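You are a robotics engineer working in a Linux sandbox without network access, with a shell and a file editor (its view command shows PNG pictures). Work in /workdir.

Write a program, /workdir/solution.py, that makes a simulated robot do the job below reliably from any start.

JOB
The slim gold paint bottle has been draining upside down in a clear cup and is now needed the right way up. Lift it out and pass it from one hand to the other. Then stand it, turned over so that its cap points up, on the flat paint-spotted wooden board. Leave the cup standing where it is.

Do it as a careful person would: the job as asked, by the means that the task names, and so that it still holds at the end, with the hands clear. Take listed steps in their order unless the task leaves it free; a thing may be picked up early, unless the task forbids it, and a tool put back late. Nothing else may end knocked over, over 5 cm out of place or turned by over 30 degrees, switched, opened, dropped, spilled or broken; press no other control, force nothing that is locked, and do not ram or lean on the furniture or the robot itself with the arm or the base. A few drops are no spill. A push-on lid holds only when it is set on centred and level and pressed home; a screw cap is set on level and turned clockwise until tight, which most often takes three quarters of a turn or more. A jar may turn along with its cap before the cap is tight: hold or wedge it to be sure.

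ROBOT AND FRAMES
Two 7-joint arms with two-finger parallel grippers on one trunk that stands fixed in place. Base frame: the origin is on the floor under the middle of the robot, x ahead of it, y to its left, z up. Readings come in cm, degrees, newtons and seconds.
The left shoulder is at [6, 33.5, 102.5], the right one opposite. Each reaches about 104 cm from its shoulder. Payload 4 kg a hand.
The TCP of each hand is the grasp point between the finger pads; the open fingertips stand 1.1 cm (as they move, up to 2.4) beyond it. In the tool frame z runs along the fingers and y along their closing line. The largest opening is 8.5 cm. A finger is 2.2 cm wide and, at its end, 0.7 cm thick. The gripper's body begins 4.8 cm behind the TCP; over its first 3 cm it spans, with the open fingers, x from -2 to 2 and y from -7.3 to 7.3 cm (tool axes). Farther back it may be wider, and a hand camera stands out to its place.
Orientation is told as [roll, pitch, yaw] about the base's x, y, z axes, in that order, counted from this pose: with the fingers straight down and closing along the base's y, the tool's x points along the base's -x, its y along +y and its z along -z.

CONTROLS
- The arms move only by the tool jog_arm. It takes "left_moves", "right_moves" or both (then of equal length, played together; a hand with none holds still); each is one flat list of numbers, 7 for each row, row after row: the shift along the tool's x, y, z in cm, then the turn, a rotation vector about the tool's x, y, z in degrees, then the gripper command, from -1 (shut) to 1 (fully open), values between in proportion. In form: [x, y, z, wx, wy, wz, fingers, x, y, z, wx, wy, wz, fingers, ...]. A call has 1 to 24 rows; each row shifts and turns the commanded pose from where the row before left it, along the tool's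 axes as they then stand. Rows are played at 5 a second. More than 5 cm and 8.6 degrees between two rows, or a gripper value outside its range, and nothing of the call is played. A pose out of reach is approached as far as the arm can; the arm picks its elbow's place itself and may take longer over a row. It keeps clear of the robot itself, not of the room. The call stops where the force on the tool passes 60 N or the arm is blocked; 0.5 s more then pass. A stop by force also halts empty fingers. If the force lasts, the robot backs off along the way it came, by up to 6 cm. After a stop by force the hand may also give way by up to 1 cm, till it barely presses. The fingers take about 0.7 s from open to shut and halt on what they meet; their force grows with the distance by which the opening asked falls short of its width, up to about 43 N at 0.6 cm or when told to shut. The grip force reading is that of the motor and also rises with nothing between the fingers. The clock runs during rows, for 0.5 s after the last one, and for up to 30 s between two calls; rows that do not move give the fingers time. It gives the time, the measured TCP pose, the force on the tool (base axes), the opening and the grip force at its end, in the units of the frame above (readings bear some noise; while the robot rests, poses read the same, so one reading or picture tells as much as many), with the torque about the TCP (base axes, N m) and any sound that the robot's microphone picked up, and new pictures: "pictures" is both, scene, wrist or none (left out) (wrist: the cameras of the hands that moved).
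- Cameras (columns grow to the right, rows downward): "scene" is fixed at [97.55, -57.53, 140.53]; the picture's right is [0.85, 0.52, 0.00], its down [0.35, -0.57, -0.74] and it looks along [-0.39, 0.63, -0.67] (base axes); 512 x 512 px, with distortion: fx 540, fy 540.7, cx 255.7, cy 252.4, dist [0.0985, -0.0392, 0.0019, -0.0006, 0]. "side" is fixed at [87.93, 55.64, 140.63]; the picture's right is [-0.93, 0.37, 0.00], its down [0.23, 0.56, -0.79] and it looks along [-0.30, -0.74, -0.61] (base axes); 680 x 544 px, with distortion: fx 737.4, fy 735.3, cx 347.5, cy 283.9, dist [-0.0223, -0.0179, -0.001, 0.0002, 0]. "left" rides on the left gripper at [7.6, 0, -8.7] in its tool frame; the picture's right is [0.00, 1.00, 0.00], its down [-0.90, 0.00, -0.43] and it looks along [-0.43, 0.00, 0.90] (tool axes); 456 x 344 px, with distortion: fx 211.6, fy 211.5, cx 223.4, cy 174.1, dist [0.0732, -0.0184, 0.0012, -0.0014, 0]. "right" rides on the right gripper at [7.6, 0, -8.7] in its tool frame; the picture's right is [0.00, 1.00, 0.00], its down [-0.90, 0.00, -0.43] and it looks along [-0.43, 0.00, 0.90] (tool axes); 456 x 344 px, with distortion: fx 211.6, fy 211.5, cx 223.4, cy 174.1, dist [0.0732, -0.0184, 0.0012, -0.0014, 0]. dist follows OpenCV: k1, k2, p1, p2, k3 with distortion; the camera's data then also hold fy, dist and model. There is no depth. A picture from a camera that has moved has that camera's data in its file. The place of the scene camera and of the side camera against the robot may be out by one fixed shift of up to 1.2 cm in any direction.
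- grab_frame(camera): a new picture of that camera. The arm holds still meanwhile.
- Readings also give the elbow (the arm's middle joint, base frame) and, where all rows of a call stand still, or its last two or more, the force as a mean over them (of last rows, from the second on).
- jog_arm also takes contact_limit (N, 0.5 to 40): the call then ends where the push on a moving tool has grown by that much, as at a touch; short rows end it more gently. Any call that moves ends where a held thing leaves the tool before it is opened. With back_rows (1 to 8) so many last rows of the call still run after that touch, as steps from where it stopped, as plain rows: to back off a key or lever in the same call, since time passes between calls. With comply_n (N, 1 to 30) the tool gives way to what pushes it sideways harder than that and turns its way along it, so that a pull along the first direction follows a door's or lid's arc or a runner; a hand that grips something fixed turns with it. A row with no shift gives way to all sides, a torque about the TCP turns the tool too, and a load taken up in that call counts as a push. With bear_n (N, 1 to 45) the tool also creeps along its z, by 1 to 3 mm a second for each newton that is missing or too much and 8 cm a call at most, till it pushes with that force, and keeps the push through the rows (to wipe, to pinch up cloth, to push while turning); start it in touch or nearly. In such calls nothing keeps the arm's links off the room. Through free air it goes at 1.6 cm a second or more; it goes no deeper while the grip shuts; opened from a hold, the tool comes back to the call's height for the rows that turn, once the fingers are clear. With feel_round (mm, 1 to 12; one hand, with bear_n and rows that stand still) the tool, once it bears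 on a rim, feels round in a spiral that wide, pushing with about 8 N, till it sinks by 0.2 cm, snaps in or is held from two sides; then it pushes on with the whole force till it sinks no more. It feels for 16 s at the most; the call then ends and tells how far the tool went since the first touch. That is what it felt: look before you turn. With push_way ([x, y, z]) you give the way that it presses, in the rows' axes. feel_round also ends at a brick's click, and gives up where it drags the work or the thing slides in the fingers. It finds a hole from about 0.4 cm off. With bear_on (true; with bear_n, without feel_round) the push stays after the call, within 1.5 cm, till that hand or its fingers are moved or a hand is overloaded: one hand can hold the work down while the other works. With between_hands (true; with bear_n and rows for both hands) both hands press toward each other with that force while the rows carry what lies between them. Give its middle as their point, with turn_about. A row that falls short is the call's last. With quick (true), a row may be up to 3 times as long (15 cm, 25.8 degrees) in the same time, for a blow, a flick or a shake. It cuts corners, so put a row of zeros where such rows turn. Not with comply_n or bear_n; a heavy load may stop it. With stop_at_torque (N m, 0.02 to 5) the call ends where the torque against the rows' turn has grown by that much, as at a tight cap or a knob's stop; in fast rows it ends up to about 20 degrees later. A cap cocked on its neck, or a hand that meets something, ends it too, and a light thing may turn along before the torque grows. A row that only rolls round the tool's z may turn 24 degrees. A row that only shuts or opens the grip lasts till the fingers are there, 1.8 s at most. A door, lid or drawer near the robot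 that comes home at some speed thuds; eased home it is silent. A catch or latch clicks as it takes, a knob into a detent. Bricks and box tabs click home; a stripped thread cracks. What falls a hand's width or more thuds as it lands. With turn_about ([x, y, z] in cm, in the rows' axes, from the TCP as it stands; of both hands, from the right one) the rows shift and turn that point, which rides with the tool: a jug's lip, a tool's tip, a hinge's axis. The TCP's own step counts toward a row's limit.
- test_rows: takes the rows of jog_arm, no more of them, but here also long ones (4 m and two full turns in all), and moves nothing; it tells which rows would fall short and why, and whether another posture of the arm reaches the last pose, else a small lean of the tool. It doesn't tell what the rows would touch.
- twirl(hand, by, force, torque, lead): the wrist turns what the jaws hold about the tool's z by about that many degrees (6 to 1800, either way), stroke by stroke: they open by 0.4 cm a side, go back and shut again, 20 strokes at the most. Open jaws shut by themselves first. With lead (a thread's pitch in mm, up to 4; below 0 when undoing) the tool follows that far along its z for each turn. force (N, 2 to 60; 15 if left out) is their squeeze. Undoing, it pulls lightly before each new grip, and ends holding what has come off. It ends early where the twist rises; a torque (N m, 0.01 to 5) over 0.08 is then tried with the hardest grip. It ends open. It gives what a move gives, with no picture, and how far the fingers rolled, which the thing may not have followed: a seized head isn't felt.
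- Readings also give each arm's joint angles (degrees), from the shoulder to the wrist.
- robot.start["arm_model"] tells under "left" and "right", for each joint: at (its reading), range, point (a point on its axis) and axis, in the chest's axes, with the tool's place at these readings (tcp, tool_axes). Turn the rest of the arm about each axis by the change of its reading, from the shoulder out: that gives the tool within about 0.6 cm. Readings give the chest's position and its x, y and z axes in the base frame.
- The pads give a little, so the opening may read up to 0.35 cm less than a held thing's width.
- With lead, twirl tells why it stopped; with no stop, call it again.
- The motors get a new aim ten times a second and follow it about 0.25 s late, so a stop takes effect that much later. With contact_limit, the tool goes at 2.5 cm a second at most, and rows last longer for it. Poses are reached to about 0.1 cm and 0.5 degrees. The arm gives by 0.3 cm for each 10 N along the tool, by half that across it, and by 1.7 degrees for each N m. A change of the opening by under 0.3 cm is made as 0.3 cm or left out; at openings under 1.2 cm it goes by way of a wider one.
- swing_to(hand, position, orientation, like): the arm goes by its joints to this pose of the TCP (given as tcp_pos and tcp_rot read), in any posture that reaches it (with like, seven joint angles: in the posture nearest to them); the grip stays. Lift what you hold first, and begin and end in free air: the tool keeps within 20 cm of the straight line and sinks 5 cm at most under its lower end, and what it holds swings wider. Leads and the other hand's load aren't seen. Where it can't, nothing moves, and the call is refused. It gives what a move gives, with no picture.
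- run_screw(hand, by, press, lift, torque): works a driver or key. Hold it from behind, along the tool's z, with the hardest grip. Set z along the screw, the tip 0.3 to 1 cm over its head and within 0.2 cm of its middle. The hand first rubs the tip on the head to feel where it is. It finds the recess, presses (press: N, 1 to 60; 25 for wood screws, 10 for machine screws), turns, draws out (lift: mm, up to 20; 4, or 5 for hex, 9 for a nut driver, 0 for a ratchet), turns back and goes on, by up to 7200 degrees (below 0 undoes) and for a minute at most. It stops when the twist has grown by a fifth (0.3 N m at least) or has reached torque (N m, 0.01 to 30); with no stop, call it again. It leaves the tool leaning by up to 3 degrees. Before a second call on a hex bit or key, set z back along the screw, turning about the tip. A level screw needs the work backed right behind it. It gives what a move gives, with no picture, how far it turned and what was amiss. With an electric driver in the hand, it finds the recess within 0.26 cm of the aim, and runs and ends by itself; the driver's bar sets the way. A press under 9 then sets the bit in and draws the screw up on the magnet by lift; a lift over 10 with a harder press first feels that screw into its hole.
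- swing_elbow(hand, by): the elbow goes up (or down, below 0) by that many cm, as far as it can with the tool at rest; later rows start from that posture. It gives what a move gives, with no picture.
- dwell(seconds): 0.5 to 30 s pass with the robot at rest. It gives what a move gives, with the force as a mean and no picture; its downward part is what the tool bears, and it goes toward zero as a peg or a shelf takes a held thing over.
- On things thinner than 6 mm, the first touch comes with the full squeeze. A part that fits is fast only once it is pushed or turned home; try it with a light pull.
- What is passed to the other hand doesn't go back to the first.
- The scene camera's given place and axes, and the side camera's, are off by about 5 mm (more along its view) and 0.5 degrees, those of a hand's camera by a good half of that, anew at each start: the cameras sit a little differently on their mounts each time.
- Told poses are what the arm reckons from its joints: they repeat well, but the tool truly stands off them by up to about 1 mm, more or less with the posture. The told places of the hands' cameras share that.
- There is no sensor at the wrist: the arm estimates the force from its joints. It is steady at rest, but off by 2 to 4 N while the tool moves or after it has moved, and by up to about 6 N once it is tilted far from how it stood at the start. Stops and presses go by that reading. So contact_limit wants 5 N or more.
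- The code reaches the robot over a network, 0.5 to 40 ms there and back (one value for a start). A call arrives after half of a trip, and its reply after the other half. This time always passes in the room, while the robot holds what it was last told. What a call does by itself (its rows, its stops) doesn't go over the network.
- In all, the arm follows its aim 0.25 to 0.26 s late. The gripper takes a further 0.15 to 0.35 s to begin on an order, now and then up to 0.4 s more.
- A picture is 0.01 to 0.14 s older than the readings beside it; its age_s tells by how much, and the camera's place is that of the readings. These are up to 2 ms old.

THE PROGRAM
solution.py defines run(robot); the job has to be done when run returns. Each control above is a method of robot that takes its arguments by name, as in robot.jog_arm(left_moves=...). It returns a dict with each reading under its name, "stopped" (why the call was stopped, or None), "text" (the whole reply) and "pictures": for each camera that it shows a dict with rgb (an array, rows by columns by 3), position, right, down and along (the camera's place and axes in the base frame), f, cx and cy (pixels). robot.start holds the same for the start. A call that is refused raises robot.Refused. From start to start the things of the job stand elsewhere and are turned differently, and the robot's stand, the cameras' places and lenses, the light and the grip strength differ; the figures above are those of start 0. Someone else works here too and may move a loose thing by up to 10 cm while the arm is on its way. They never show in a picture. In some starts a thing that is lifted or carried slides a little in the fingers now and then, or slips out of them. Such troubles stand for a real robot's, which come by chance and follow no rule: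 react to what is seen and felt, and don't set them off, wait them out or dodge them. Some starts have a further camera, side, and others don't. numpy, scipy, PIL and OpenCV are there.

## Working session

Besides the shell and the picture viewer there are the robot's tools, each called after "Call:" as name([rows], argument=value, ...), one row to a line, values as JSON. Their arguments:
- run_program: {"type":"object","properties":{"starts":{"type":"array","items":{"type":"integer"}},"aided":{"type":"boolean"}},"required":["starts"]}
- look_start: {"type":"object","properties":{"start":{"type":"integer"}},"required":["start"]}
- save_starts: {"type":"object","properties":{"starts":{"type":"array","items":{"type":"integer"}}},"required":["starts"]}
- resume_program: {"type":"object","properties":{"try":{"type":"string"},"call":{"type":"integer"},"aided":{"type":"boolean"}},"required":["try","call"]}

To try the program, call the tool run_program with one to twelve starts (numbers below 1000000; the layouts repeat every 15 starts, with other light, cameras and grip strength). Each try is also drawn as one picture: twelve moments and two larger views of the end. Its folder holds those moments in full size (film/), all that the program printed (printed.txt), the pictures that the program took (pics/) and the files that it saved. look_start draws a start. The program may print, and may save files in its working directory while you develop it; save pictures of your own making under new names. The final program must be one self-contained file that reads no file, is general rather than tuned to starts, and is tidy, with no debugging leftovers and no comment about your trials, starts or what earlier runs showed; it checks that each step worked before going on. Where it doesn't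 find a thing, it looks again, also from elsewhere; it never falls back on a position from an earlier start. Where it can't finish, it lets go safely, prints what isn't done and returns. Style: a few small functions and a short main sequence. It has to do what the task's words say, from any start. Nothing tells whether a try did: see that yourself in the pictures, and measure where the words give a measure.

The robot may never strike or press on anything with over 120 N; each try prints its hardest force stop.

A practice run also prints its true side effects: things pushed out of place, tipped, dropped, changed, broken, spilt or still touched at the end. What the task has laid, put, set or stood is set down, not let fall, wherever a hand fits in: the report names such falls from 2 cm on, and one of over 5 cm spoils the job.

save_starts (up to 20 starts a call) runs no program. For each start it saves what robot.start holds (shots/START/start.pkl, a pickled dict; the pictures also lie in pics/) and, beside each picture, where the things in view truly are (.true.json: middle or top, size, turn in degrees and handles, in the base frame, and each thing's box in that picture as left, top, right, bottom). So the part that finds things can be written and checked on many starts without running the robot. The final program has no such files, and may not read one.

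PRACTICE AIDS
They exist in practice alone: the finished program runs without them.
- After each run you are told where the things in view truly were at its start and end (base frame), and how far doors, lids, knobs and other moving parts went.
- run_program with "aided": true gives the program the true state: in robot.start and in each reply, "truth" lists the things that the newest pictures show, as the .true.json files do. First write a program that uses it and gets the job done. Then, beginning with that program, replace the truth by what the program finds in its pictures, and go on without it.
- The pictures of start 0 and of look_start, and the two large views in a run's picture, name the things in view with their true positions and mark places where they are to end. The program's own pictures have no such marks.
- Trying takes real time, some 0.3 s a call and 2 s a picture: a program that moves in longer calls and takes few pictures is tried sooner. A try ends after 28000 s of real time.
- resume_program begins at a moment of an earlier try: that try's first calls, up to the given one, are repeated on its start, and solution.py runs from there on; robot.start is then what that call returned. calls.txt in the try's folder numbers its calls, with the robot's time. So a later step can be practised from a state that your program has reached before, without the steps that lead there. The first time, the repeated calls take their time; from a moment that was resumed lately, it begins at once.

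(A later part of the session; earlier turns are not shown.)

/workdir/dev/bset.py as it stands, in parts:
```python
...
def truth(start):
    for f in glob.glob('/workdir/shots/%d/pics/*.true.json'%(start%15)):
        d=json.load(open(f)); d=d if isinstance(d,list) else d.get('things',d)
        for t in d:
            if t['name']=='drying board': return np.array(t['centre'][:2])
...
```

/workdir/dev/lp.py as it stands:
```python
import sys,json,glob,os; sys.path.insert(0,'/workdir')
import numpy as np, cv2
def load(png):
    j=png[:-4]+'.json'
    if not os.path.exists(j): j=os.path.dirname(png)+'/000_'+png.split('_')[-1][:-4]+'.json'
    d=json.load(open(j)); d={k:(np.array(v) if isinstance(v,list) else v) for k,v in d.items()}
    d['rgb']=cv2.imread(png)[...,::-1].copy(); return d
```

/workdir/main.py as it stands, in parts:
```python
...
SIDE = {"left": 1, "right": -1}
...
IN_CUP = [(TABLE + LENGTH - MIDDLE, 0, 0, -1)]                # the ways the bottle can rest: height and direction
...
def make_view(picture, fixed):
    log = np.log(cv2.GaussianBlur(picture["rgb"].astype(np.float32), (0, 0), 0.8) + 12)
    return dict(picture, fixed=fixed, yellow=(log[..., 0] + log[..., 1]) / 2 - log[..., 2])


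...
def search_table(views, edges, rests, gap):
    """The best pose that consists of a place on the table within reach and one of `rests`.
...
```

```bash
cd /workdir && cp main.py dev/main_v5.py && cp main.py solution.py && python - <<'EOF'
import ast,re
s=open('solution.py').read(); t=ast.parse(s)
names=[n.name for n in ast.walk(t) if isinstance(n,(ast.FunctionDef,ast.ClassDef))]+[x.id for n in t.body if isinstance(n,ast.Assign) for tt in n.targets for x in ast.walk(tt) if isinstance(x,ast.Name)]
print('unused:',[n for n in names if len(re.findall(r'\b'+n+r'\b',s))<2])
print('lines',s.count('\n'),'max',max(map(len,s.split('\n'))), 'open(' in s, 'truth' in s)
EOF
sed -n '1,40p;150,198p;310,365p' solution.py; python -c "
print([n%15 for n in (811200,42001,9002,365403,70504,128,999006,20407,654308,31509,777010,5411, 246012,88813,1304,39009,510024,67899,432114,8409,153003,921008,2507,74413)])"
```

```text
unused: ['__init__']
lines 530 max 119 False False
"""Lift the gold paint bottle out of its cup, pass it from one hand to the other and stand it cap up on the board.

Lengths are in cm and angles in degrees. A bottle pose is six numbers: the point MIDDLE cm from its foot, then the
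direction from foot to cap. A board pose is x, y and yaw. A hand's axes are the columns of a 3 x 3 matrix.
"""
import contextlib
import itertools

import cv2
import numpy as np
from scipy.ndimage import map_coordinates, maximum_filter
from scipy.optimize import least_squares
from scipy.spatial.transform import Rotation

UP, LEFT = np.array([0.0, 0.0, 1.0]), np.array([0.0, 1.0, 0.0])
UP_AND_BACK = np.array([-0.5, 0.0, 1.0])  # a way to gain height that takes no more reach
FINGERS_DOWN = np.diag([-1.0, 1.0, -1.0])
SIDE = {"left": 1, "right": -1}
OTHER = {"left": "right", "right": "left"}
OPEN, SHUT = 0.8, -1.0
HAND_BALLS = np.array([                   # the room that an open hand takes: x, y, z in its own axes, and radius
    (0, 4, 0, 1.2), (0, -4, 0, 1.2), (0, 5.5, -6, 2), (0, -5.5, -6, 2), (-4.3, 0, -10.3, 3),
    (7.6, 0, -8.7, 2.2), (7, 0, -19, 2.5), (0, 0, -12, 4.5), (0, 0, -22, 5), (0, 0, -31, 6)])

TABLE = 76.0
CUP_RADIUS, CUP_RIM = 4.5, TABLE + 10.5
BOARD_SIZE, BOARD_TOP = (14.0, 11.0), TABLE + 0.6
RADIUS, LENGTH, MIDDLE = 2.2, 18.1, 7.0
BAND = (10.6, 12.0)                       # the purple band's edges, from the foot
OUTLINE = np.array(                       # the gold body: distance from the foot, radius, slope of the normal
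    [(0.05, 2.15, slope) for slope in (-70, -50, -35, -20)]
    + [(s, RADIUS, 0) for s in (*np.linspace(0.8, 9.8, 11), 12.5, 13.1)]
    + [(13.75, 2.05, 25), (14.2, 1.7, 50)])
IN_CUP = [(TABLE + LENGTH - MIDDLE, 0, 0, -1)]                # the ways the bottle can rest: height and direction
STANDING = [(TABLE + MIDDLE, 0, 0, 1)]
LYING = [(TABLE + RADIUS, np.cos(angle), np.sin(angle), 0) for angle in np.radians(range(0, 360, 15))]
ATTEMPTS = 8


class Trouble(Exception):
    long, short = heading(poses[:, 2:]), heading(poses[:, 2:] + 90)
    middle = np.c_[poses[:, :2], np.full(len(poses), BOARD_TOP)][:, None]
    rim = middle + (u * long * BOARD_SIZE[0] + v * short * BOARD_SIZE[1]) / 2
    return rim, np.trunc(u) * long + np.trunc(v) * short, 0.3


def match(view, edges, poses, gap):
    """How much more yellow the picture is `gap` cm inside each pose's outline than outside, from -1 to 1."""
    points, outward, contrast = edges(poses, view["position"])
    pixel = np.linalg.norm(points - view["position"], axis=-1, keepdims=True) / view["f"]
    step = np.maximum(gap, 1.2 * pixel) * outward
    inner, outer = (map_coordinates(view["yellow"], project(view, p), order=1, cval=np.nan)
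                    for p in (points - step, points + step))
    return np.nan_to_num(np.tanh((inner - outer) / contrast)).mean(axis=1)


def best_of(views, edges, poses, gap, count):
    scores = sum(match(view, edges, poses, gap) for view in views)
    return poses[np.argsort(-scores)[:count]]


def fit(views, edges, guesses, spread, gap, least):
    """Improve each guess along the rows of `spread`; gives those that then match better than `least`, best first."""
    random, results = np.random.default_rng(0), []
    for mean in guesses:
        covariance = spread.T @ spread
        for width in np.geomspace(1.0, gap / 2, 18):
            best = best_of(views, edges, random.multivariate_normal(mean, covariance, 500), width, 50)
            covariance = 0.7 * (best - mean).T @ (best - mean) / len(best) + 0.3 * covariance
            mean = best.mean(axis=0)
        results.append(mean)
    scores = np.mean([match(view, edges, np.array(results), gap) for view in views], axis=0)
    return [results[k] for k in np.argsort(-scores) if scores[k] > least]


def fit_bottle(views, guesses, spread, least):
    return [np.r_[pose[:3], unit(pose[3:])] for pose in fit(views, bottle_edges, guesses, spread, 0.4, least)]


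def search_table(views, edges, rests, gap):
    """The best pose that consists of a place on the table within reach and one of `rests`.

    The fixed cameras are not quite where they are told, so their match counts for the neighbouring places too.
    """
    xs, ys, found = np.arange(57, 97, 1.5), np.arange(-55, 50, 1.5), []
    for rest in rests:
        poses = np.array([(x, y, *rest) for x in xs for y in ys])
        scores = sum(maximum_filter(match(view, edges, poses, gap).reshape(len(xs), -1), 3 if view["fixed"] else 1)
                     for view in views)
    def stand_by(self, hand, outward):
        """Let the hand watch the spot that lies this far from the passing place toward its own side."""
        self.watch(hand, self.passing_place() + outward * SIDE[hand] * LEFT)


# Finding things

def see_bottle(rig, before=None):
    """The bottle as it rests on the table, or None. After a sighting `before`, it has to point the same way."""
    views = rig.look("left", "right", *rig.fixed_cameras)
    if before is None:
        guesses = [search_table(views, bottle_edges, rests, gap=1.1) for rests in (IN_CUP, STANDING, LYING)]
    else:
        guesses = [before, search_table(views, bottle_edges, [before[2:]], gap=1.1)]
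    for bottle in fit_bottle(views[:2], guesses * 2, np.diag([1, 1, 1, 0.1, 0.1, 0.1]), least=0.3):
        if abs(lowest(bottle) - TABLE) < 2 and not 0.3 < abs(bottle[5]) < 0.9:
            rig.last_seen = bottle[:3]
            if bottle[5] < -0.9:
                rig.cup = at_height(along(bottle, LENGTH), TABLE)
            return bottle
    return None


def see_board(rig, hand):
    """The middle of the board's top, or None."""
    views = rig.look(hand, *rig.fixed_cameras)
    guess = search_table(views, board_edges, [[yaw] for yaw in range(0, 180, 15)], gap=1.3)
    boards = fit(views[:1], board_edges, [guess, guess + [0, 0, 90]], np.diag([1, 1, 8]), gap=1.2, least=0.42)
    return at_height(boards[0], BOARD_TOP) if boards else None


def find_bottle(rig):
    """Look with both hands where the bottle was seen last, and then at other places along the table."""
    if rig.last_seen is None:
        glimpse = search_table(rig.look(*rig.fixed_cameras, *SIDE), bottle_edges, IN_CUP, gap=1.1)
        rig.cup = rig.last_seen = at_height(glimpse, TABLE)
    for spot in (rig.last_seen, *(np.array([78.0, y, TABLE]) for y in (0, 18, 35, -18, -35))):
        for hand in sorted(SIDE, key=lambda name: SIDE[name] * (rig.pose(name)[0][1] - spot[1])):
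            rig.watch(hand, spot)
        bottle = see_bottle(rig)
        if bottle is not None:
            return bottle
    raise Trouble("the bottle is nowhere to be seen")


def find_board(rig, hand):
    """Look for the board with the free hand: first from far out on its own side, then from nearer."""
    for outward in (19, 0):
        rig.stand_by(hand, outward)
        board = see_board(rig, hand)
        if board is not None:
            return board
    raise Trouble("the board is nowhere to be seen")


def note_hold(rig, hand, bottle):
[0, 1, 2, 3, 4, 8, 6, 7, 8, 9, 10, 11, 12, 13, 14, 9, 9, 9, 9, 9, 3, 8, 2, 13]
```

Call:
run_program(starts=[811200,42001,9002,365403,70504,125,999006,20407,654308,31509,777010,5411])

```text
start 811200: the program ran to its end; ended at 103 s after 69 calls; force stops 0; side effects: none; picture: runs/032_start811200/film.png
truly, at the start (base frame, cm): gold paint bottle middle [84.2, 13.8, 86.4], turned -54.0 degrees; drying board middle [82.5, -16.5, 76.3], turned -4.0 degrees
truly, at the end (base frame, cm): gold paint bottle middle [82.7, -17.0, 84.3], turned -64.0 degrees; drying board middle [82.5, -16.5, 76.3], turned -4.0 degrees; gold paint bottle cap middle [82.7, -17.0, 92.7], turned -64.0 degrees; clear drip cup middle [85.0, 15.0, 81.0], turned -90.0 degrees; grey floor tile middle [98.0, -26.0, 76.4], turned -85.0 degrees; single doorway tile middle [98.0, -17.5, 78.9], turned -90.0 degrees; bare floor tile middle [106.5, -26.0, 76.3], turned -93.0 degrees; primed floor tile middle [106.5, -18.0, 76.4], turned -89.0 degrees; red basecoat brush middle [106.5, -8.2, 76.4], turned 5.0 degrees; rough plaster cast middle [101.0, 15.0, 76.6], turned -90.0 degrees; yellow stippling brush middle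 [105.2, -2.4, 76.4], turned -6.0 degrees; earth stone paint bottle cap middle [112.8, -38.6, 87.0], turned -98.0 degrees; earth stone paint bottle middle [112.8, -38.6, 81.1], turned -98.0 degrees
Done: the bottle has changed hands and stands cap up on the board.

start 42001: the program ran to its end; ended at 101 s after 69 calls; force stops 0; side effects: none; picture: runs/032_start42001/film.png
truly, at the start (base frame, cm): gold paint bottle middle [79.2, 13.8, 86.4], turned -54.0 degrees; drying board middle [74.3, -15.1, 76.3], turned -106.0 degrees; clear drip cup middle [80.0, 15.0, 81.0], turned -90.0 degrees; gold paint bottle cap middle [79.9, 14.8, 78.1], turned -54.0 degrees
truly, at the end (base frame, cm): gold paint bottle middle [74.2, -15.2, 84.3], turned -50.0 degrees; drying board middle [74.3, -15.1, 76.3], turned -106.0 degrees; gold paint bottle cap middle [74.2, -15.2, 92.7], turned -50.0 degrees; clear drip cup middle [80.0, 15.0, 81.0], turned -90.0 degrees; grey floor tile middle [93.0, -26.0, 76.4], turned -85.0 degrees; single doorway tile middle [93.0, -17.5, 78.9], turned -90.0 degrees; bare floor tile middle [101.5, -26.0, 76.3], turned -93.0 degrees; primed floor tile middle [101.5, -18.0, 76.4], turned -89.0 degrees; red basecoat brush middle [101.5, -8.2, 76.4], turned 5.0 degrees
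Done: the bottle has changed hands and stands cap up on the board.

start 9002: the program ran to its end; ended at 102 s after 69 calls; force stops 0; side effects: none; picture: runs/032_start9002/film.png
truly, at the start (base frame, cm): gold paint bottle middle [79.2, 8.8, 86.4], turned -54.0 degrees; drying board middle [75.9, -19.0, 76.3], turned 82.0 degrees; clear drip cup middle [80.0, 10.0, 81.0], turned -90.0 degrees; gold paint bottle cap middle [79.9, 9.8, 78.1], turned -54.0 degrees
truly, at the end (base frame, cm): gold paint bottle middle [75.4, -18.7, 84.3], turned -46.0 degrees; drying board middle [75.9, -19.0, 76.3], turned 82.0 degrees; gold paint bottle cap middle [75.4, -18.7, 92.7], turned -46.0 degrees; clear drip cup middle [80.0, 10.0, 81.0], turned -90.0 degrees; grey floor tile middle [93.0, -31.0, 76.4], turned -85.0 degrees; single doorway tile middle [93.0, -22.5, 78.9], turned -90.0 degrees; primed floor tile middle [101.5, -23.0, 76.4], turned -89.0 degrees; bare floor tile middle [101.5, -31.0, 76.3], turned -93.0 degrees; red basecoat brush middle [101.5, -13.2, 76.4], turned 5.0 degrees; rough plaster cast middle [96.0, 10.0, 76.6], turned -90.0 degrees; yellow stippling brush middle [100.2, -7.4, 76.4], turned -6.0 degrees
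Done: the bottle has changed hands and stands cap up on the board.

start 365403: the program ran to its end; ended at 99 s after 69 calls; force stops 0; side effects: none; picture: runs/032_start365403/film.png
truly, at the start (base frame, cm): gold paint bottle middle [74.2, 3.8, 86.4], turned -54.0 degrees; drying board middle [65.3, -18.9, 76.3], turned 167.0 degrees; clear drip cup middle [75.0, 5.0, 81.0], turned -90.0 degrees; gold paint bottle cap middle [74.9, 4.8, 78.1], turned -54.0 degrees
truly, at the end (base frame, cm): gold paint bottle middle [65.7, -19.6, 84.3], turned -57.0 degrees; drying board middle [65.3, -18.9, 76.3], turned 167.0 degrees; gold paint bottle cap middle [65.7, -19.6, 92.7], turned -57.0 degrees; clear drip cup middle [75.0, 5.0, 81.0], turned -90.0 degrees; single doorway tile middle [88.0, -27.5, 78.9], turned -90.0 degrees; grey floor tile middle [88.0, -36.0, 76.4], turned -85.0 degrees; rough plaster cast middle [91.0, 5.0, 76.6], turned -90.0 degrees; primed floor tile middle [96.5, -28.0, 76.4], turned -89.0 degrees
Done: the bottle has changed hands and stands cap up on the board.

start 70504: the program ran to its end; ended at 100 s after 69 calls; force stops 0; side effects: none; picture: runs/032_start70504/film.png
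truly, at the start (base frame, cm): gold paint bottle middle [79.2, 8.8, 86.4], turned -54.0 degrees; drying board middle [71.5, -17.8, 76.3], turned -55.0 degrees
truly, at the end (base frame, cm): gold paint bottle middle [71.4, -17.7, 84.3], turned -46.0 degrees; drying board middle [71.5, -17.8, 76.3], turned -55.0 degrees; gold paint bottle cap middle [71.4, -17.7, 92.7], turned -46.0 degrees; clear drip cup middle [80.0, 10.0, 81.0], turned -90.0 degrees; grey floor tile middle [93.0, -31.0, 76.4], turned -85.0 degrees; single doorway tile middle [93.0, -22.5, 78.9], turned -90.0 degrees; primed floor tile middle [101.5, -23.0, 76.4], turned -89.0 degrees; bare floor tile middle [101.5, -31.0, 76.3], turned -93.0 degrees
Done: the bottle has changed hands and stands cap up on the board.

start 125: the program ran to its end; ended at 102 s after 69 calls; force stops 0; side effects: none; picture: runs/032_start125/film.png
truly, at the start (base frame, cm): gold paint bottle middle [84.2, 8.9, 86.4], turned -54.0 degrees; drying board middle [85.5, -15.2, 76.3], turned -96.0 degrees
truly, at the end (base frame, cm): gold paint bottle middle [85.1, -14.6, 84.3], turned -50.0 degrees; drying board middle [85.5, -15.2, 76.3], turned -96.0 degrees; gold paint bottle cap middle [85.1, -14.6, 92.7], turned -50.0 degrees; clear drip cup middle [85.0, 10.0, 81.0], turned -90.0 degrees; single doorway tile middle [98.0, -22.5, 78.9], turned -90.0 degrees; grey floor tile middle [98.0, -31.0, 76.4], turned -85.0 degrees; primed floor tile middle [106.5, -23.0, 76.4], turned -89.0 degrees; bare floor tile middle [106.5, -31.0, 76.3], turned -93.0 degrees; red basecoat brush middle [106.5, -13.2, 76.4], turned 5.0 degrees; yellow stippling brush middle [105.2, -7.4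, 76.4], turned -6.0 degrees; rough plaster cast middle [101.0, 10.0, 76.6], turned -90.0 degrees; blue mop brush middle [107.2, -2.8, 76.4], turned 1.0 degrees; stirring rod middle [106.5, 2.5, 76.3], turned 0.0 degrees; brown paint pot lid middle [116.5, -21.2, 79.9], turned -90.0 degrees; black ink pot lid middle [116.5, -30.0, 79.9], turned -90.0 degrees; brown paint pot middle [116.5, -21.2, 78.0], turned -90.0 degrees
Done: the bottle has changed hands and stands cap up on the board.

start 999006: the program ran to its end; ended at 102 s after 70 calls; force stops 0; side effects: none; picture: runs/032_start999006/film.png
truly, at the start (base frame, cm): gold paint bottle middle [84.2, 8.8, 86.4], turned -54.0 degrees; drying board middle [75.1, -7.5, 76.3], turned 111.0 degrees
truly, at the end (base frame, cm): gold paint bottle middle [75.3, -7.6, 84.3], turned -51.0 degrees; drying board middle [75.1, -7.5, 76.3], turned 111.0 degrees; gold paint bottle cap middle [75.3, -7.6, 92.7], turned -51.0 degrees; clear drip cup middle [85.0, 10.0, 81.0], turned -90.0 degrees; single doorway tile middle [98.0, -22.5, 78.9], turned -90.0 degrees; grey floor tile middle [98.0, -31.0, 76.4], turned -85.0 degrees
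Done: the bottle has changed hands and stands cap up on the board.

start 20407: the program ran to its end; ended at 99 s after 69 calls; force stops 0; side effects: none; picture: runs/032_start20407/film.png
truly, at the start (base frame, cm): gold paint bottle middle [74.2, 13.8, 86.4], turned -54.0 degrees; drying board middle [71.5, -25.5, 76.3], turned 32.0 degrees
truly, at the end (base frame, cm): gold paint bottle middle [71.3, -25.2, 84.3], turned -50.0 degrees; drying board middle [71.5, -25.5, 76.3], turned 32.0 degrees; gold paint bottle cap middle [71.3, -25.2, 92.7], turned -50.0 degrees; grey floor tile middle [88.0, -26.0, 76.4], turned -85.0 degrees; clear drip cup middle [75.0, 15.0, 81.0], turned -90.0 degrees; single doorway tile middle [88.0, -17.5, 78.9], turned -90.0 degrees; bare floor tile middle [96.5, -26.0, 76.3], turned -93.0 degrees; primed floor tile middle [96.5, -18.0, 76.4], turned -89.0 degrees; earth stone paint bottle cap middle [102.8, -38.6, 87.0], turned -98.0 degrees; earth stone paint bottle middle [102.8, -38.6, 81.1], turned -98.0 degrees
Done: the bottle has changed hands and stands cap up on the board.

start 654308: the program ran to its end; ended at 102 s after 69 calls; force stops 0; side effects: none; picture: runs/032_start654308/film.png
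truly, at the start (base frame, cm): gold paint bottle middle [74.2, 8.8, 86.4], turned -54.0 degrees; drying board middle [64.0, -6.1, 76.3], turned 139.0 degrees; clear drip cup middle [75.0, 10.0, 81.0], turned -90.0 degrees; gold paint bottle cap middle [74.9, 9.8, 78.1], turned -54.0 degrees
truly, at the end (base frame, cm): gold paint bottle middle [64.0, -6.1, 84.3], turned -48.0 degrees; drying board middle [64.0, -6.1, 76.3], turned 139.0 degrees; gold paint bottle cap middle [64.0, -6.1, 92.7], turned -48.0 degrees; clear drip cup middle [75.0, 10.0, 81.0], turned -90.0 degrees; single doorway tile middle [88.0, -22.5, 78.9], turned -90.0 degrees; grey floor tile middle [88.0, -31.0, 76.4], turned -85.0 degrees; rough plaster cast middle [91.0, 10.0, 76.6], turned -90.0 degrees
Done: the bottle has changed hands and stands cap up on the board.

start 31509: the program ran to its end; ended at 102 s after 69 calls; force stops 0; side effects: none; picture: runs/032_start31509/film.png
truly, at the start (base frame, cm): gold paint bottle middle [74.2, 3.8, 86.4], turned -54.0 degrees; drying board middle [74.0, -31.3, 76.3], turned -150.0 degrees; clear drip cup middle [75.0, 5.0, 81.0], turned -90.0 degrees; gold paint bottle cap middle [74.9, 4.8, 78.1], turned -54.0 degrees
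truly, at the end (base frame, cm): gold paint bottle middle [73.8, -31.2, 84.3], turned -62.0 degrees; drying board middle [74.0, -31.3, 76.3], turned -150.0 degrees; gold paint bottle cap middle [73.8, -31.2, 92.7], turned -62.0 degrees; grey floor tile middle [88.0, -36.0, 76.4], turned -85.0 degrees; clear drip cup middle [75.0, 5.0, 81.0], turned -90.0 degrees; single doorway tile middle [88.0, -27.5, 78.9], turned -90.0 degrees; bare floor tile middle [96.5, -36.0, 76.3], turned -93.0 degrees; primed floor tile middle [96.5, -28.0, 76.4], turned -89.0 degrees; earth stone paint bottle cap middle [102.8, -48.6, 87.0], turned -98.0 degrees; earth stone paint bottle middle [102.8, -48.6, 81.1], turned -98.0 degrees; red basecoat brush middle [96.5, -18.2, 76.4], turned 5.0 degrees; rough plaster cast middle [91.0, 5.0, 76.6], turned -90.0 degrees
Done: the bottle has changed hands and stands cap up on the board.

start 777010: the program ran to its end; ended at 102 s after 69 calls; force stops 0; side effects: none; picture: runs/032_start777010/film.png
truly, at the start (base frame, cm): gold paint bottle middle [79.2, 13.9, 86.4], turned -54.0 degrees; drying board middle [71.6, -12.6, 76.3], turned -10.0 degrees; clear drip cup middle [80.0, 15.0, 81.0], turned -90.0 degrees; gold paint bottle cap middle [79.9, 14.8, 78.1], turned -54.0 degrees
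truly, at the end (base frame, cm): gold paint bottle middle [71.8, -12.6, 84.3], turned -50.0 degrees; drying board middle [71.6, -12.6, 76.3], turned -10.0 degrees; gold paint bottle cap middle [71.8, -12.6, 92.7], turned -50.0 degrees; clear drip cup middle [80.0, 15.0, 81.0], turned -90.0 degrees; single doorway tile middle [93.0, -17.5, 78.9], turned -90.0 degrees; grey floor tile middle [93.0, -26.0, 76.4], turned -85.0 degrees; primed floor tile middle [101.5, -18.0, 76.4], turned -89.0 degrees; bare floor tile middle [101.5, -26.0, 76.3], turned -93.0 degrees
Done: the bottle has changed hands and stands cap up on the board.

start 5411: the program ran to its end; ended at 101 s after 70 calls; force stops 0; side effects: none; picture: runs/032_start5411/film.png
truly, at the start (base frame, cm): gold paint bottle middle [79.2, 8.8, 86.4], turned -54.0 degrees; drying board middle [72.9, -2.7, 76.3], turned 95.0 degrees
truly, at the end (base frame, cm): gold paint bottle middle [73.0, -3.0, 84.3], turned -47.0 degrees; drying board middle [72.9, -2.7, 76.3], turned 95.0 degrees; gold paint bottle cap middle [73.0, -3.0, 92.7], turned -47.0 degrees; clear drip cup middle [80.0, 10.0, 81.0], turned -90.0 degrees; single doorway tile middle [93.0, -22.5, 78.9], turned -90.0 degrees; grey floor tile middle [93.0, -31.0, 76.4], turned -85.0 degrees; rough plaster cast middle [96.0, 10.0, 76.6], turned -90.0 degrees; yellow stippling brush middle [100.2, -7.4, 76.4], turned -6.0 degrees; red basecoat brush middle [101.5, -13.2, 76.4], turned 5.0 degrees; primed floor tile middle [101.5, -23.0, 76.4], turned -89.0 degrees; stirring rod middle [101.5, 2.5, 76.3], turned 0.0 degrees; blue mop brush middle [102.2, -2.8, 76.4], turned 1.0 degrees
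Done: the bottle has changed hands and stands cap up on the board.
```

Call:
save_starts(starts=[10014,10029,10044,10059,10074,10089,10104,10119,10008,10023,10038,10053,10012,10027,10042,10057,10018,10033,10048,10063])

```text
shots/10014: start.pkl, pics/000_scene.true.json, pics/000_right.true.json, pics/000_left.true.json, pics/000_side.true.json
shots/10029: start.pkl, pics/000_scene.true.json, pics/000_right.true.json, pics/000_left.true.json, pics/000_side.true.json
shots/10044: start.pkl, pics/000_scene.true.json, pics/000_right.true.json, pics/000_left.true.json, pics/000_side.true.json
shots/10059: start.pkl, pics/000_scene.true.json, pics/000_right.true.json, pics/000_left.true.json, pics/000_side.true.json
shots/10074: start.pkl, pics/000_scene.true.json, pics/000_right.true.json, pics/000_left.true.json, pics/000_side.true.json
shots/10089: start.pkl, pics/000_scene.true.json, pics/000_right.true.json, pics/000_left.true.json, pics/000_side.true.json
shots/10104: start.pkl, pics/000_scene.true.json, pics/000_right.true.json, pics/000_left.true.json, pics/000_side.true.json
shots/10119: start.pkl, pics/000_scene.true.json, pics/000_right.true.json, pics/000_left.true.json, pics/000_side.true.json
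shots/10008: start.pkl, pics/000_scene.true.json, pics/000_right.true.json, pics/000_left.true.json, pics/000_side.true.json
shots/10023: start.pkl, pics/000_scene.true.json, pics/000_right.true.json, pics/000_left.true.json, pics/000_side.true.json
shots/10038: start.pkl, pics/000_scene.true.json, pics/000_right.true.json, pics/000_left.true.json, pics/000_side.true.json
shots/10053: start.pkl, pics/000_scene.true.json, pics/000_right.true.json, pics/000_left.true.json, pics/000_side.true.json
shots/10012: start.pkl, pics/000_scene.true.json, pics/000_right.true.json, pics/000_left.true.json, pics/000_side.true.json
shots/10027: start.pkl, pics/000_scene.true.json, pics/000_right.true.json, pics/000_left.true.json, pics/000_side.true.json
shots/10042: start.pkl, pics/000_scene.true.json, pics/000_right.true.json, pics/000_left.true.json, pics/000_side.true.json
shots/10057: start.pkl, pics/000_scene.true.json, pics/000_right.true.json, pics/000_left.true.json, pics/000_side.true.json
shots/10018: start.pkl, pics/000_scene.true.json, pics/000_right.true.json, pics/000_left.true.json, pics/000_side.true.json
shots/10033: start.pkl, pics/000_scene.true.json, pics/000_right.true.json, pics/000_left.true.json, pics/000_side.true.json
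shots/10048: start.pkl, pics/000_scene.true.json, pics/000_right.true.json, pics/000_left.true.json, pics/000_side.true.json
shots/10063: start.pkl, pics/000_scene.true.json, pics/000_right.true.json, pics/000_left.true.json, pics/000_side.true.json
```

Call:
save_starts(starts=[20007,20022,20037,20008,20023,20038,20009,20024,20039,20013,20028,20043,20017,20032,20047,20018,20033,20048,20019,20034])

```text
shots/20007: start.pkl, pics/000_scene.true.json, pics/000_right.true.json, pics/000_left.true.json, pics/000_side.true.json
shots/20022: start.pkl, pics/000_scene.true.json, pics/000_right.true.json, pics/000_left.true.json, pics/000_side.true.json
shots/20037: start.pkl, pics/000_scene.true.json, pics/000_right.true.json, pics/000_left.true.json, pics/000_side.true.json
shots/20008: start.pkl, pics/000_scene.true.json, pics/000_right.true.json, pics/000_left.true.json, pics/000_side.true.json
shots/20023: start.pkl, pics/000_scene.true.json, pics/000_right.true.json, pics/000_left.true.json, pics/000_side.true.json
shots/20038: start.pkl, pics/000_scene.true.json, pics/000_right.true.json, pics/000_left.true.json, pics/000_side.true.json
shots/20009: start.pkl, pics/000_scene.true.json, pics/000_right.true.json, pics/000_left.true.json, pics/000_side.true.json
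shots/20024: start.pkl, pics/000_scene.true.json, pics/000_right.true.json, pics/000_left.true.json, pics/000_side.true.json
shots/20039: start.pkl, pics/000_scene.true.json, pics/000_right.true.json, pics/000_left.true.json, pics/000_side.true.json
shots/20013: start.pkl, pics/000_scene.true.json, pics/000_right.true.json, pics/000_left.true.json, pics/000_side.true.json
shots/20028: start.pkl, pics/000_scene.true.json, pics/000_right.true.json, pics/000_left.true.json, pics/000_side.true.json
shots/20043: start.pkl, pics/000_scene.true.json, pics/000_right.true.json, pics/000_left.true.json, pics/000_side.true.json
shots/20017: start.pkl, pics/000_scene.true.json, pics/000_right.true.json, pics/000_left.true.json, pics/000_side.true.json
shots/20032: start.pkl, pics/000_scene.true.json, pics/000_right.true.json, pics/000_left.true.json, pics/000_side.true.json
shots/20047: start.pkl, pics/000_scene.true.json, pics/000_right.true.json, pics/000_left.true.json, pics/000_side.true.json
shots/20018: start.pkl, pics/000_scene.true.json, pics/000_right.true.json, pics/000_left.true.json, pics/000_side.true.json
shots/20033: start.pkl, pics/000_scene.true.json, pics/000_right.true.json, pics/000_left.true.json, pics/000_side.true.json
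shots/20048: start.pkl, pics/000_scene.true.json, pics/000_right.true.json, pics/000_left.true.json, pics/000_side.true.json
shots/20019: start.pkl, pics/000_scene.true.json, pics/000_right.true.json, pics/000_left.true.json, pics/000_side.true.json
shots/20034: start.pkl, pics/000_scene.true.json, pics/000_right.true.json, pics/000_left.true.json, pics/000_side.true.json
```

```bash
cd /workdir && cat > dev/screen.py <<'EOF'
import sys,pickle; sys.path.insert(0,'/workdir/dev')
from bset import *
from main import *
from multiprocessing import Pool
def thing(start,name):
    for f in glob.glob('/workdir/shots/%d/pics/*.true.json'%(start%15)):
        d=json.load(open(f)); d=d if isinstance(d,list) else d.get('things',d)
        for t in d:
            if t['name']==name: return np.array(t['centre'][:2])
def job(start):
    p=pickle.load(open('shots/%d/start.pkl'%start,'rb'))['pictures']
    V={k:make_view(v,k not in SIDE) for k,v in p.items()}; out=[]
    for names in (list(V),[k for k in V if k!='side']):
        vs=[V[k] for k in names]
        out+=[np.linalg.norm(search_table(vs,bottle_edges,IN_CUP,1.1)[:2]-thing(start,'gold paint bottle')),
              np.linalg.norm(search_table(vs,board_edges,[[y] for y in range(0,180,15)],1.3)[:2]-truth(start))]
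    return start,'side' in V,out,float(np.mean([v['rgb'].mean() for v in V.values()]))
if __name__=='__main__':
    S=sorted(int(d) for d in os.listdir('shots') if d.isdigit())
    with Pool(2) as p: R=p.map(job,S)
    print(len(R),'without side:',[r[0] for r in R if not r[1]])
    for i,n in enumerate(('bottle','board','bottle noside','board noside')):
        print(n,[(r[0],round(r[2][i],1)) for r in sorted(R,key=lambda r:-r[2][i])[:6]])
    L=sorted(R,key=lambda r:r[3]); print('dark',[(r[0],round(r[3])) for r in L[:5]],'bright',[(r[0],round(r[3])) for r in L[-4:]])
EOF
OMP_NUM_THREADS=1 python dev/screen.py | sed 's/np.float64//g'
```

```text
60 without side: []
bottle [(20017, (2.2)), (12, (2.2)), (10119, (2.0)), (10048, (1.7)), (10012, (1.5)), (5, (1.5))]
board [(20017, (1.4)), (10063, (1.3)), (10018, (1.2)), (10048, (1.2)), (10012, (1.1)), (4, (1.0))]
bottle noside [(10027, (3.9)), (10018, (3.2)), (10048, (3.2)), (11, (2.8)), (20017, (2.2)), (12, (2.2))]
board noside [(20017, (1.4)), (10063, (1.3)), (10018, (1.2)), (10048, (1.2)), (10012, (1.1)), (4, (1.0))]
dark [(20013, 79), (17, 81), (16, 84), (10044, 84), (0, 84)] bright [(20033, 106), (20034, 107), (10074, 109), (10057, 112)]
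```

```bash
cd /workdir && cat main.py > solution.py && cat >> solution.py <<'EOF'


_run = run
def run(robot):
    robot.start["pictures"].pop("side")
    _run(robot)
EOF
```

```text
(no output)
```

Call:
run_program(starts=[45009,10027,123459], aided=true)

```text
start 45009: the program ran to its end; ended at 99 s after 58 calls; force stops 0; side effects: none; picture: runs/035_start45009/film.png
truly, at the start (base frame, cm): gold paint bottle middle [74.2, 3.9, 86.4], turned -54.0 degrees; drying board middle [74.0, -31.3, 76.3], turned -150.0 degrees
truly, at the end (base frame, cm): gold paint bottle middle [73.9, -31.2, 84.3], turned -50.0 degrees; drying board middle [74.0, -31.3, 76.3], turned -150.0 degrees; gold paint bottle cap middle [73.9, -31.2, 92.7], turned -50.0 degrees; grey floor tile middle [88.0, -36.0, 76.4], turned -85.0 degrees; clear drip cup middle [75.0, 5.0, 81.0], turned -90.0 degrees; single doorway tile middle [88.0, -27.5, 78.9], turned -90.0 degrees; bare floor tile middle [96.5, -36.0, 76.3], turned -93.0 degrees; primed floor tile middle [96.5, -28.0, 76.4], turned -89.0 degrees; earth stone paint bottle cap middle [102.8, -48.6, 87.0], turned -98.0 degrees; earth stone paint bottle middle [102.8, -48.6, 81.1], turned -98.0 degrees; red basecoat brush middle [96.5, -18.2, 76.4], turned 5.0 degrees; rough plaster cast middle [91.0, 5.0, 76.6], turned -90.0 degrees; black ink pot lid middle [106.5, -35.0, 79.9], turned -90.0 degrees
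Done: the bottle has changed hands and stands cap up on the board.

start 10027: the program ran to its end; ended at 96 s after 59 calls; force stops 0; side effects: none; picture: runs/035_start10027/film.png
truly, at the start (base frame, cm): gold paint bottle middle [74.2, 13.8, 86.4], turned -54.0 degrees; drying board middle [71.5, -25.5, 76.3], turned 32.0 degrees
truly, at the end (base frame, cm): gold paint bottle middle [71.4, -25.2, 84.3], turned -51.0 degrees; drying board middle [71.5, -25.5, 76.3], turned 32.0 degrees; gold paint bottle cap middle [71.4, -25.2, 92.7], turned -51.0 degrees; grey floor tile middle [88.0, -26.0, 76.4], turned -85.0 degrees; clear drip cup middle [75.1, 15.2, 81.0], turned -90.0 degrees; single doorway tile middle [88.0, -17.5, 78.9], turned -90.0 degrees; bare floor tile middle [96.5, -26.0, 76.3], turned -93.0 degrees; primed floor tile middle [96.5, -18.0, 76.4], turned -89.0 degrees; earth stone paint bottle cap middle [102.8, -38.6, 87.0], turned -98.0 degrees; earth stone paint bottle middle [102.8, -38.6, 81.1], turned -98.0 degrees
Done: the bottle has changed hands and stands cap up on the board.

start 123459: the program ran to its end; ended at 96 s after 59 calls; force stops 0; side effects: none; picture: runs/035_start123459/film.png
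truly, at the start (base frame, cm): gold paint bottle middle [74.2, 3.8, 86.4], turned -54.0 degrees; drying board middle [74.0, -31.3, 76.3], turned -150.0 degrees; clear drip cup middle [75.0, 5.0, 81.0], turned -90.0 degrees; gold paint bottle cap middle [74.9, 4.8, 78.1], turned -54.0 degrees
truly, at the end (base frame, cm): gold paint bottle middle [74.0, -31.4, 84.3], turned -50.0 degrees; drying board middle [74.0, -31.3, 76.3], turned -150.0 degrees; gold paint bottle cap middle [74.0, -31.4, 92.7], turned -50.0 degrees; grey floor tile middle [88.0, -36.0, 76.4], turned -85.0 degrees; clear drip cup middle [75.0, 5.0, 81.0], turned -90.0 degrees; single doorway tile middle [88.0, -27.5, 78.9], turned -90.0 degrees; bare floor tile middle [96.5, -36.0, 76.3], turned -93.0 degrees; primed floor tile middle [96.5, -28.0, 76.4], turned -89.0 degrees; earth stone paint bottle cap middle [102.8, -48.6, 87.0], turned -98.0 degrees; earth stone paint bottle middle [102.8, -48.6, 81.1], turned -98.0 degrees; red basecoat brush middle [96.5, -18.2, 76.4], turned 5.0 degrees; rough plaster cast middle [91.0, 5.0, 76.6], turned -90.0 degrees; black ink pot lid middle [106.5, -35.0, 79.9], turned -90.0 degrees
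Done: the bottle has changed hands and stands cap up on the board.
```

```bash
cd /workdir && cp main.py solution.py && cmp solution.py dev/main_v5.py && tail -18 solution.py
```

```text
            rig.jog(hand, at_height(rig.pose(hand)[0], TABLE + 23), step=3.0)


def run(robot):
    rig = Rig(robot)
    for _ in range(ATTEMPTS):
        try:
            pick_up(rig, find_bottle(rig))
            if not rig.passed:
                pass_over(rig)
            stand_on_board(rig)
            check_result(rig)
            print("Done: the bottle has changed hands and stands cap up on the board.")
            return
        except (Trouble, robot.Refused) as trouble:
            print("Trouble:", trouble)
            let_go(rig)
    print("Not done: the bottle is not standing on the board" + ("." if rig.passed else ", nor has it changed hands."))
```

Call:
run_program(starts=[20017,10119,10048,10012,10018,20013,10057,10044,246012,1304,67902,432119])

```text
start 20017: the program ran to its end; ended at 101 s after 69 calls; force stops 0; side effects: none; picture: runs/036_start20017/film.png
truly, at the start (base frame, cm): gold paint bottle middle [74.2, 13.9, 86.4], turned -54.0 degrees; drying board middle [71.5, -25.5, 76.3], turned 32.0 degrees
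truly, at the end (base frame, cm): gold paint bottle middle [71.4, -25.3, 84.3], turned -50.0 degrees; drying board middle [71.5, -25.5, 76.3], turned 32.0 degrees; gold paint bottle cap middle [71.4, -25.3, 92.7], turned -50.0 degrees; grey floor tile middle [88.0, -26.0, 76.4], turned -85.0 degrees; clear drip cup middle [75.0, 15.0, 81.0], turned -90.0 degrees; single doorway tile middle [88.0, -17.5, 78.9], turned -90.0 degrees; bare floor tile middle [96.5, -26.0, 76.3], turned -93.0 degrees; primed floor tile middle [96.5, -18.0, 76.4], turned -89.0 degrees; earth stone paint bottle cap middle [102.8, -38.6, 87.0], turned -98.0 degrees; earth stone paint bottle middle [102.8, -38.6, 81.1], turned -98.0 degrees
Done: the bottle has changed hands and stands cap up on the board.

start 10119: the program ran to its end; ended at 102 s after 69 calls; force stops 0; side effects: none; picture: runs/036_start10119/film.png
truly, at the start (base frame, cm): gold paint bottle middle [74.2, 3.8, 86.4], turned -54.0 degrees; drying board middle [74.0, -31.3, 76.3], turned -150.0 degrees
truly, at the end (base frame, cm): gold paint bottle middle [73.5, -30.7, 84.3], turned -63.0 degrees; drying board middle [74.0, -31.3, 76.3], turned -150.0 degrees; gold paint bottle cap middle [73.5, -30.7, 92.7], turned -63.0 degrees; grey floor tile middle [88.0, -36.0, 76.4], turned -85.0 degrees; clear drip cup middle [75.0, 5.0, 81.0], turned -90.0 degrees; single doorway tile middle [88.0, -27.5, 78.9], turned -90.0 degrees; bare floor tile middle [96.5, -36.0, 76.3], turned -93.0 degrees; primed floor tile middle [96.5, -28.0, 76.4], turned -89.0 degrees; earth stone paint bottle cap middle [102.8, -48.6, 87.0], turned -98.0 degrees; red basecoat brush middle [96.5, -18.2, 76.4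], turned 5.0 degrees; earth stone paint bottle middle [102.8, -48.6, 81.1], turned -98.0 degrees; rough plaster cast middle [91.0, 5.0, 76.6], turned -90.0 degrees; yellow stippling brush middle [95.2, -12.4, 76.4], turned -6.0 degrees; black ink pot lid middle [106.5, -35.0, 79.9], turned -90.0 degrees
Done: the bottle has changed hands and stands cap up on the board.

start 10048: the program ran to its end; ended at 101 s after 69 calls; force stops 0; side effects: none; picture: runs/036_start10048/film.png
truly, at the start (base frame, cm): gold paint bottle middle [79.2, 3.8, 86.4], turned -54.0 degrees; drying board middle [71.5, -33.3, 76.3], turned 10.0 degrees
truly, at the end (base frame, cm): gold paint bottle middle [72.1, -33.7, 84.3], turned -69.0 degrees; drying board middle [71.5, -33.3, 76.3], turned 10.0 degrees; gold paint bottle cap middle [72.1, -33.7, 92.7], turned -69.0 degrees; grey floor tile middle [93.0, -36.0, 76.4], turned -85.0 degrees; clear drip cup middle [80.0, 5.0, 81.0], turned -90.0 degrees; single doorway tile middle [93.0, -27.5, 78.9], turned -90.0 degrees; bare floor tile middle [101.5, -36.0, 76.3], turned -93.0 degrees; primed floor tile middle [101.5, -28.0, 76.4], turned -89.0 degrees
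Done: the bottle has changed hands and stands cap up on the board.

start 10012: the program ran to its end; ended at 100 s after 69 calls; force stops 0; side effects: none; picture: runs/036_start10012/film.png
truly, at the start (base frame, cm): gold paint bottle middle [74.2, 13.9, 86.4], turned -54.0 degrees; drying board middle [71.5, -25.5, 76.3], turned 32.0 degrees
truly, at the end (base frame, cm): gold paint bottle middle [71.3, -25.2, 84.3], turned -49.0 degrees; drying board middle [71.5, -25.5, 76.3], turned 32.0 degrees; gold paint bottle cap middle [71.3, -25.2, 92.7], turned -49.0 degrees; grey floor tile middle [88.0, -26.0, 76.4], turned -85.0 degrees; clear drip cup middle [75.0, 15.0, 81.0], turned -90.0 degrees; single doorway tile middle [88.0, -17.5, 78.9], turned -90.0 degrees; bare floor tile middle [96.5, -26.0, 76.3], turned -93.0 degrees; primed floor tile middle [96.5, -18.0, 76.4], turned -89.0 degrees; earth stone paint bottle cap middle [102.8, -38.6, 87.0], turned -98.0 degrees; earth stone paint bottle middle [102.8, -38.6, 81.1], turned -98.0 degrees
Done: the bottle has changed hands and stands cap up on the board.

start 10018: the program ran to its end; ended at 101 s after 69 calls; force stops 0; side effects: none; picture: runs/036_start10018/film.png
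truly, at the start (base frame, cm): gold paint bottle middle [79.2, 3.8, 86.4], turned -54.0 degrees; drying board middle [71.5, -33.3, 76.3], turned 10.0 degrees
truly, at the end (base frame, cm): gold paint bottle middle [71.5, -33.5, 84.3], turned -65.0 degrees; drying board middle [71.5, -33.3, 76.3], turned 10.0 degrees; gold paint bottle cap middle [71.5, -33.5, 92.7], turned -65.0 degrees; clear drip cup middle [80.0, 5.0, 81.0], turned -90.0 degrees; grey floor tile middle [93.0, -36.0, 76.4], turned -85.0 degrees; single doorway tile middle [93.0, -27.5, 78.9], turned -90.0 degrees; bare floor tile middle [101.5, -36.0, 76.3], turned -93.0 degrees
Done: the bottle has changed hands and stands cap up on the board.

start 20013: the program ran to its end; ended at 98 s after 68 calls; force stops 0; side effects: none; picture: runs/036_start20013/film.png
truly, at the start (base frame, cm): gold paint bottle middle [74.2, 3.8, 86.4], turned -54.0 degrees; drying board middle [65.3, -18.9, 76.3], turned 167.0 degrees; clear drip cup middle [75.0, 5.0, 81.0], turned -90.0 degrees; gold paint bottle cap middle [74.9, 4.8, 78.1], turned -54.0 degrees
truly, at the end (base frame, cm): gold paint bottle middle [65.3, -18.7, 84.3], turned -52.0 degrees; drying board middle [65.3, -18.9, 76.3], turned 167.0 degrees; gold paint bottle cap middle [65.3, -18.7, 92.7], turned -52.0 degrees; clear drip cup middle [75.0, 5.0, 81.0], turned -90.0 degrees; single doorway tile middle [88.0, -27.5, 78.9], turned -90.0 degrees; grey floor tile middle [88.0, -36.0, 76.4], turned -85.0 degrees; rough plaster cast middle [91.0, 5.0, 76.6], turned -90.0 degrees; primed floor tile middle [96.5, -28.0, 76.4], turned -89.0 degrees
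Done: the bottle has changed hands and stands cap up on the board.

start 10057: the program ran to its end; ended at 102 s after 69 calls; force stops 0; side effects: none; picture: runs/036_start10057/film.png
truly, at the start (base frame, cm): gold paint bottle middle [74.2, 13.8, 86.4], turned -54.0 degrees; drying board middle [71.5, -25.5, 76.3], turned 32.0 degrees
truly, at the end (base frame, cm): gold paint bottle middle [71.6, -25.4, 84.3], turned -50.0 degrees; drying board middle [71.5, -25.5, 76.3], turned 32.0 degrees; gold paint bottle cap middle [71.6, -25.4, 92.7], turned -50.0 degrees; grey floor tile middle [88.0, -26.0, 76.4], turned -85.0 degrees; clear drip cup middle [75.1, 15.1, 81.0], turned -90.0 degrees; single doorway tile middle [88.0, -17.5, 78.9], turned -90.0 degrees; bare floor tile middle [96.5, -26.0, 76.3], turned -93.0 degrees; primed floor tile middle [96.5, -18.0, 76.4], turned -89.0 degrees; earth stone paint bottle cap middle [102.8, -38.6, 87.0], turned -98.0 degrees; earth stone paint bottle middle [102.8, -38.6, 81.1], turned -98.0 degrees
Done: the bottle has changed hands and stands cap up on the board.

start 10044: the program ran to its end; ended at 101 s after 69 calls; force stops 0; side effects: none; picture: runs/036_start10044/film.png
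truly, at the start (base frame, cm): gold paint bottle middle [74.2, 3.8, 86.4], turned -54.0 degrees; drying board middle [74.0, -31.3, 76.3], turned -150.0 degrees; clear drip cup middle [75.0, 5.0, 81.0], turned -90.0 degrees; gold paint bottle cap middle [74.9, 4.8, 78.1], turned -54.0 degrees
truly, at the end (base frame, cm): gold paint bottle middle [73.6, -30.7, 84.3], turned -47.0 degrees; drying board middle [74.0, -31.3, 76.3], turned -150.0 degrees; gold paint bottle cap middle [73.6, -30.7, 92.7], turned -47.0 degrees; grey floor tile middle [88.0, -36.0, 76.4], turned -85.0 degrees; clear drip cup middle [75.1, 5.1, 81.0], turned -90.0 degrees; single doorway tile middle [88.0, -27.5, 78.9], turned -90.0 degrees; bare floor tile middle [96.5, -36.0, 76.3], turned -93.0 degrees; primed floor tile middle [96.5, -28.0, 76.4], turned -89.0 degrees; earth stone paint bottle cap middle [102.8, -48.6, 87.0], turned -98.0 degrees; earth stone paint bottle middle [102.8, -48.6, 81.1], turned -98.0 degrees; red basecoat brush middle [96.5, -18.2, 76.4], turned 5.0 degrees; rough plaster cast middle [91.0, 5.0, 76.6], turned -90.0 degrees; yellow stippling brush middle [95.2, -12.4, 76.4], turned -6.0 degrees
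Done: the bottle has changed hands and stands cap up on the board.

start 246012: the program ran to its end; ended at 102 s after 70 calls; force stops 0; side effects: none; picture: runs/036_start246012/film.png
truly, at the start (base frame, cm): gold paint bottle middle [84.2, 8.8, 86.4], turned -54.0 degrees; drying board middle [74.9, -23.0, 76.3], turned 78.0 degrees
truly, at the end (base frame, cm): gold paint bottle middle [74.9, -23.0, 84.3], turned -47.0 degrees; drying board middle [74.9, -23.0, 76.3], turned 78.0 degrees; gold paint bottle cap middle [74.9, -23.0, 92.7], turned -47.0 degrees; clear drip cup middle [85.0, 10.0, 81.0], turned -90.0 degrees; grey floor tile middle [98.0, -31.0, 76.4], turned -85.0 degrees; single doorway tile middle [98.0, -22.5, 78.9], turned -90.0 degrees; bare floor tile middle [106.5, -31.0, 76.3], turned -93.0 degrees
Done: the bottle has changed hands and stands cap up on the board.

start 1304: the program ran to its end; ended at 100 s after 69 calls; force stops 0; side effects: none; picture: runs/036_start1304/film.png
truly, at the start (base frame, cm): gold paint bottle middle [79.2, 8.8, 86.4], turned -54.0 degrees; drying board middle [78.3, -14.5, 76.3], turned 129.0 degrees
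truly, at the end (base frame, cm): gold paint bottle middle [77.9, -14.1, 84.3], turned -50.0 degrees; drying board middle [78.3, -14.5, 76.3], turned 129.0 degrees; gold paint bottle cap middle [77.9, -14.1, 92.7], turned -50.0 degrees; clear drip cup middle [80.0, 10.0, 81.0], turned -90.0 degrees; single doorway tile middle [93.0, -22.5, 78.9], turned -90.0 degrees; grey floor tile middle [93.0, -31.0, 76.4], turned -85.0 degrees; primed floor tile middle [101.5, -23.0, 76.4], turned -89.0 degrees; bare floor tile middle [101.5, -31.0, 76.3], turned -93.0 degrees; red basecoat brush middle [101.5, -13.2, 76.4], turned 5.0 degrees; yellow stippling brush middle [100.2, -7.4, 76.4], turned -6.0 degrees; rough plaster cast middle [96.0, 10.0, 76.6], turned -90.0 degrees; blue mop brush middle [102.2, -2.8, 76.4], turned 1.0 degrees; stirring rod middle [101.5, 2.5, 76.3], turned 0.0 degrees
Done: the bottle has changed hands and stands cap up on the board.

start 67902: the program ran to its end; ended at 103 s after 70 calls; force stops 0; side effects: none; picture: runs/036_start67902/film.png
truly, at the start (base frame, cm): gold paint bottle middle [84.2, 8.8, 86.4], turned -54.0 degrees; drying board middle [74.9, -23.0, 76.3], turned 78.0 degrees
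truly, at the end (base frame, cm): gold paint bottle middle [74.6, -22.7, 84.3], turned -43.0 degrees; drying board middle [74.9, -23.0, 76.3], turned 78.0 degrees; gold paint bottle cap middle [74.6, -22.7, 92.7], turned -43.0 degrees; clear drip cup middle [85.0, 10.0, 81.0], turned -90.0 degrees; grey floor tile middle [98.0, -31.0, 76.4], turned -85.0 degrees; single doorway tile middle [98.0, -22.5, 78.9], turned -90.0 degrees
Done: the bottle has changed hands and stands cap up on the board.

start 432119: the program ran to its end; ended at 102 s after 69 calls; force stops 0; side effects: none; picture: runs/036_start432119/film.png
truly, at the start (base frame, cm): gold paint bottle middle [79.2, 8.8, 86.4], turned -54.0 degrees; drying board middle [78.3, -14.5, 76.3], turned 129.0 degrees; clear drip cup middle [80.0, 10.0, 81.0], turned -90.0 degrees; gold paint bottle cap middle [79.9, 9.8, 78.1], turned -54.0 degrees
truly, at the end (base frame, cm): gold paint bottle middle [77.9, -14.2, 84.3], turned -50.0 degrees; drying board middle [78.3, -14.5, 76.3], turned 129.0 degrees; gold paint bottle cap middle [77.9, -14.2, 92.7], turned -50.0 degrees; clear drip cup middle [80.0, 10.0, 81.0], turned -90.0 degrees; single doorway tile middle [93.0, -22.5, 78.9], turned -90.0 degrees; grey floor tile middle [93.0, -31.0, 76.4], turned -85.0 degrees; primed floor tile middle [101.5, -23.0, 76.4], turned -89.0 degrees; bare floor tile middle [101.5, -31.0, 76.3], turned -93.0 degrees; red basecoat brush middle [101.5, -13.2, 76.4], turned 5.0 degrees; yellow stippling brush middle [100.2, -7.4, 76.4], turned -6.0 degrees; rough plaster cast middle [96.0, 10.0, 76.6], turned -90.0 degrees; blue mop brush middle [102.2, -2.8, 76.4], turned 1.0 degrees; stirring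 rod middle [101.5, 2.5, 76.3], turned 0.0 degrees
Done: the bottle has changed hands and stands cap up on the board.
```

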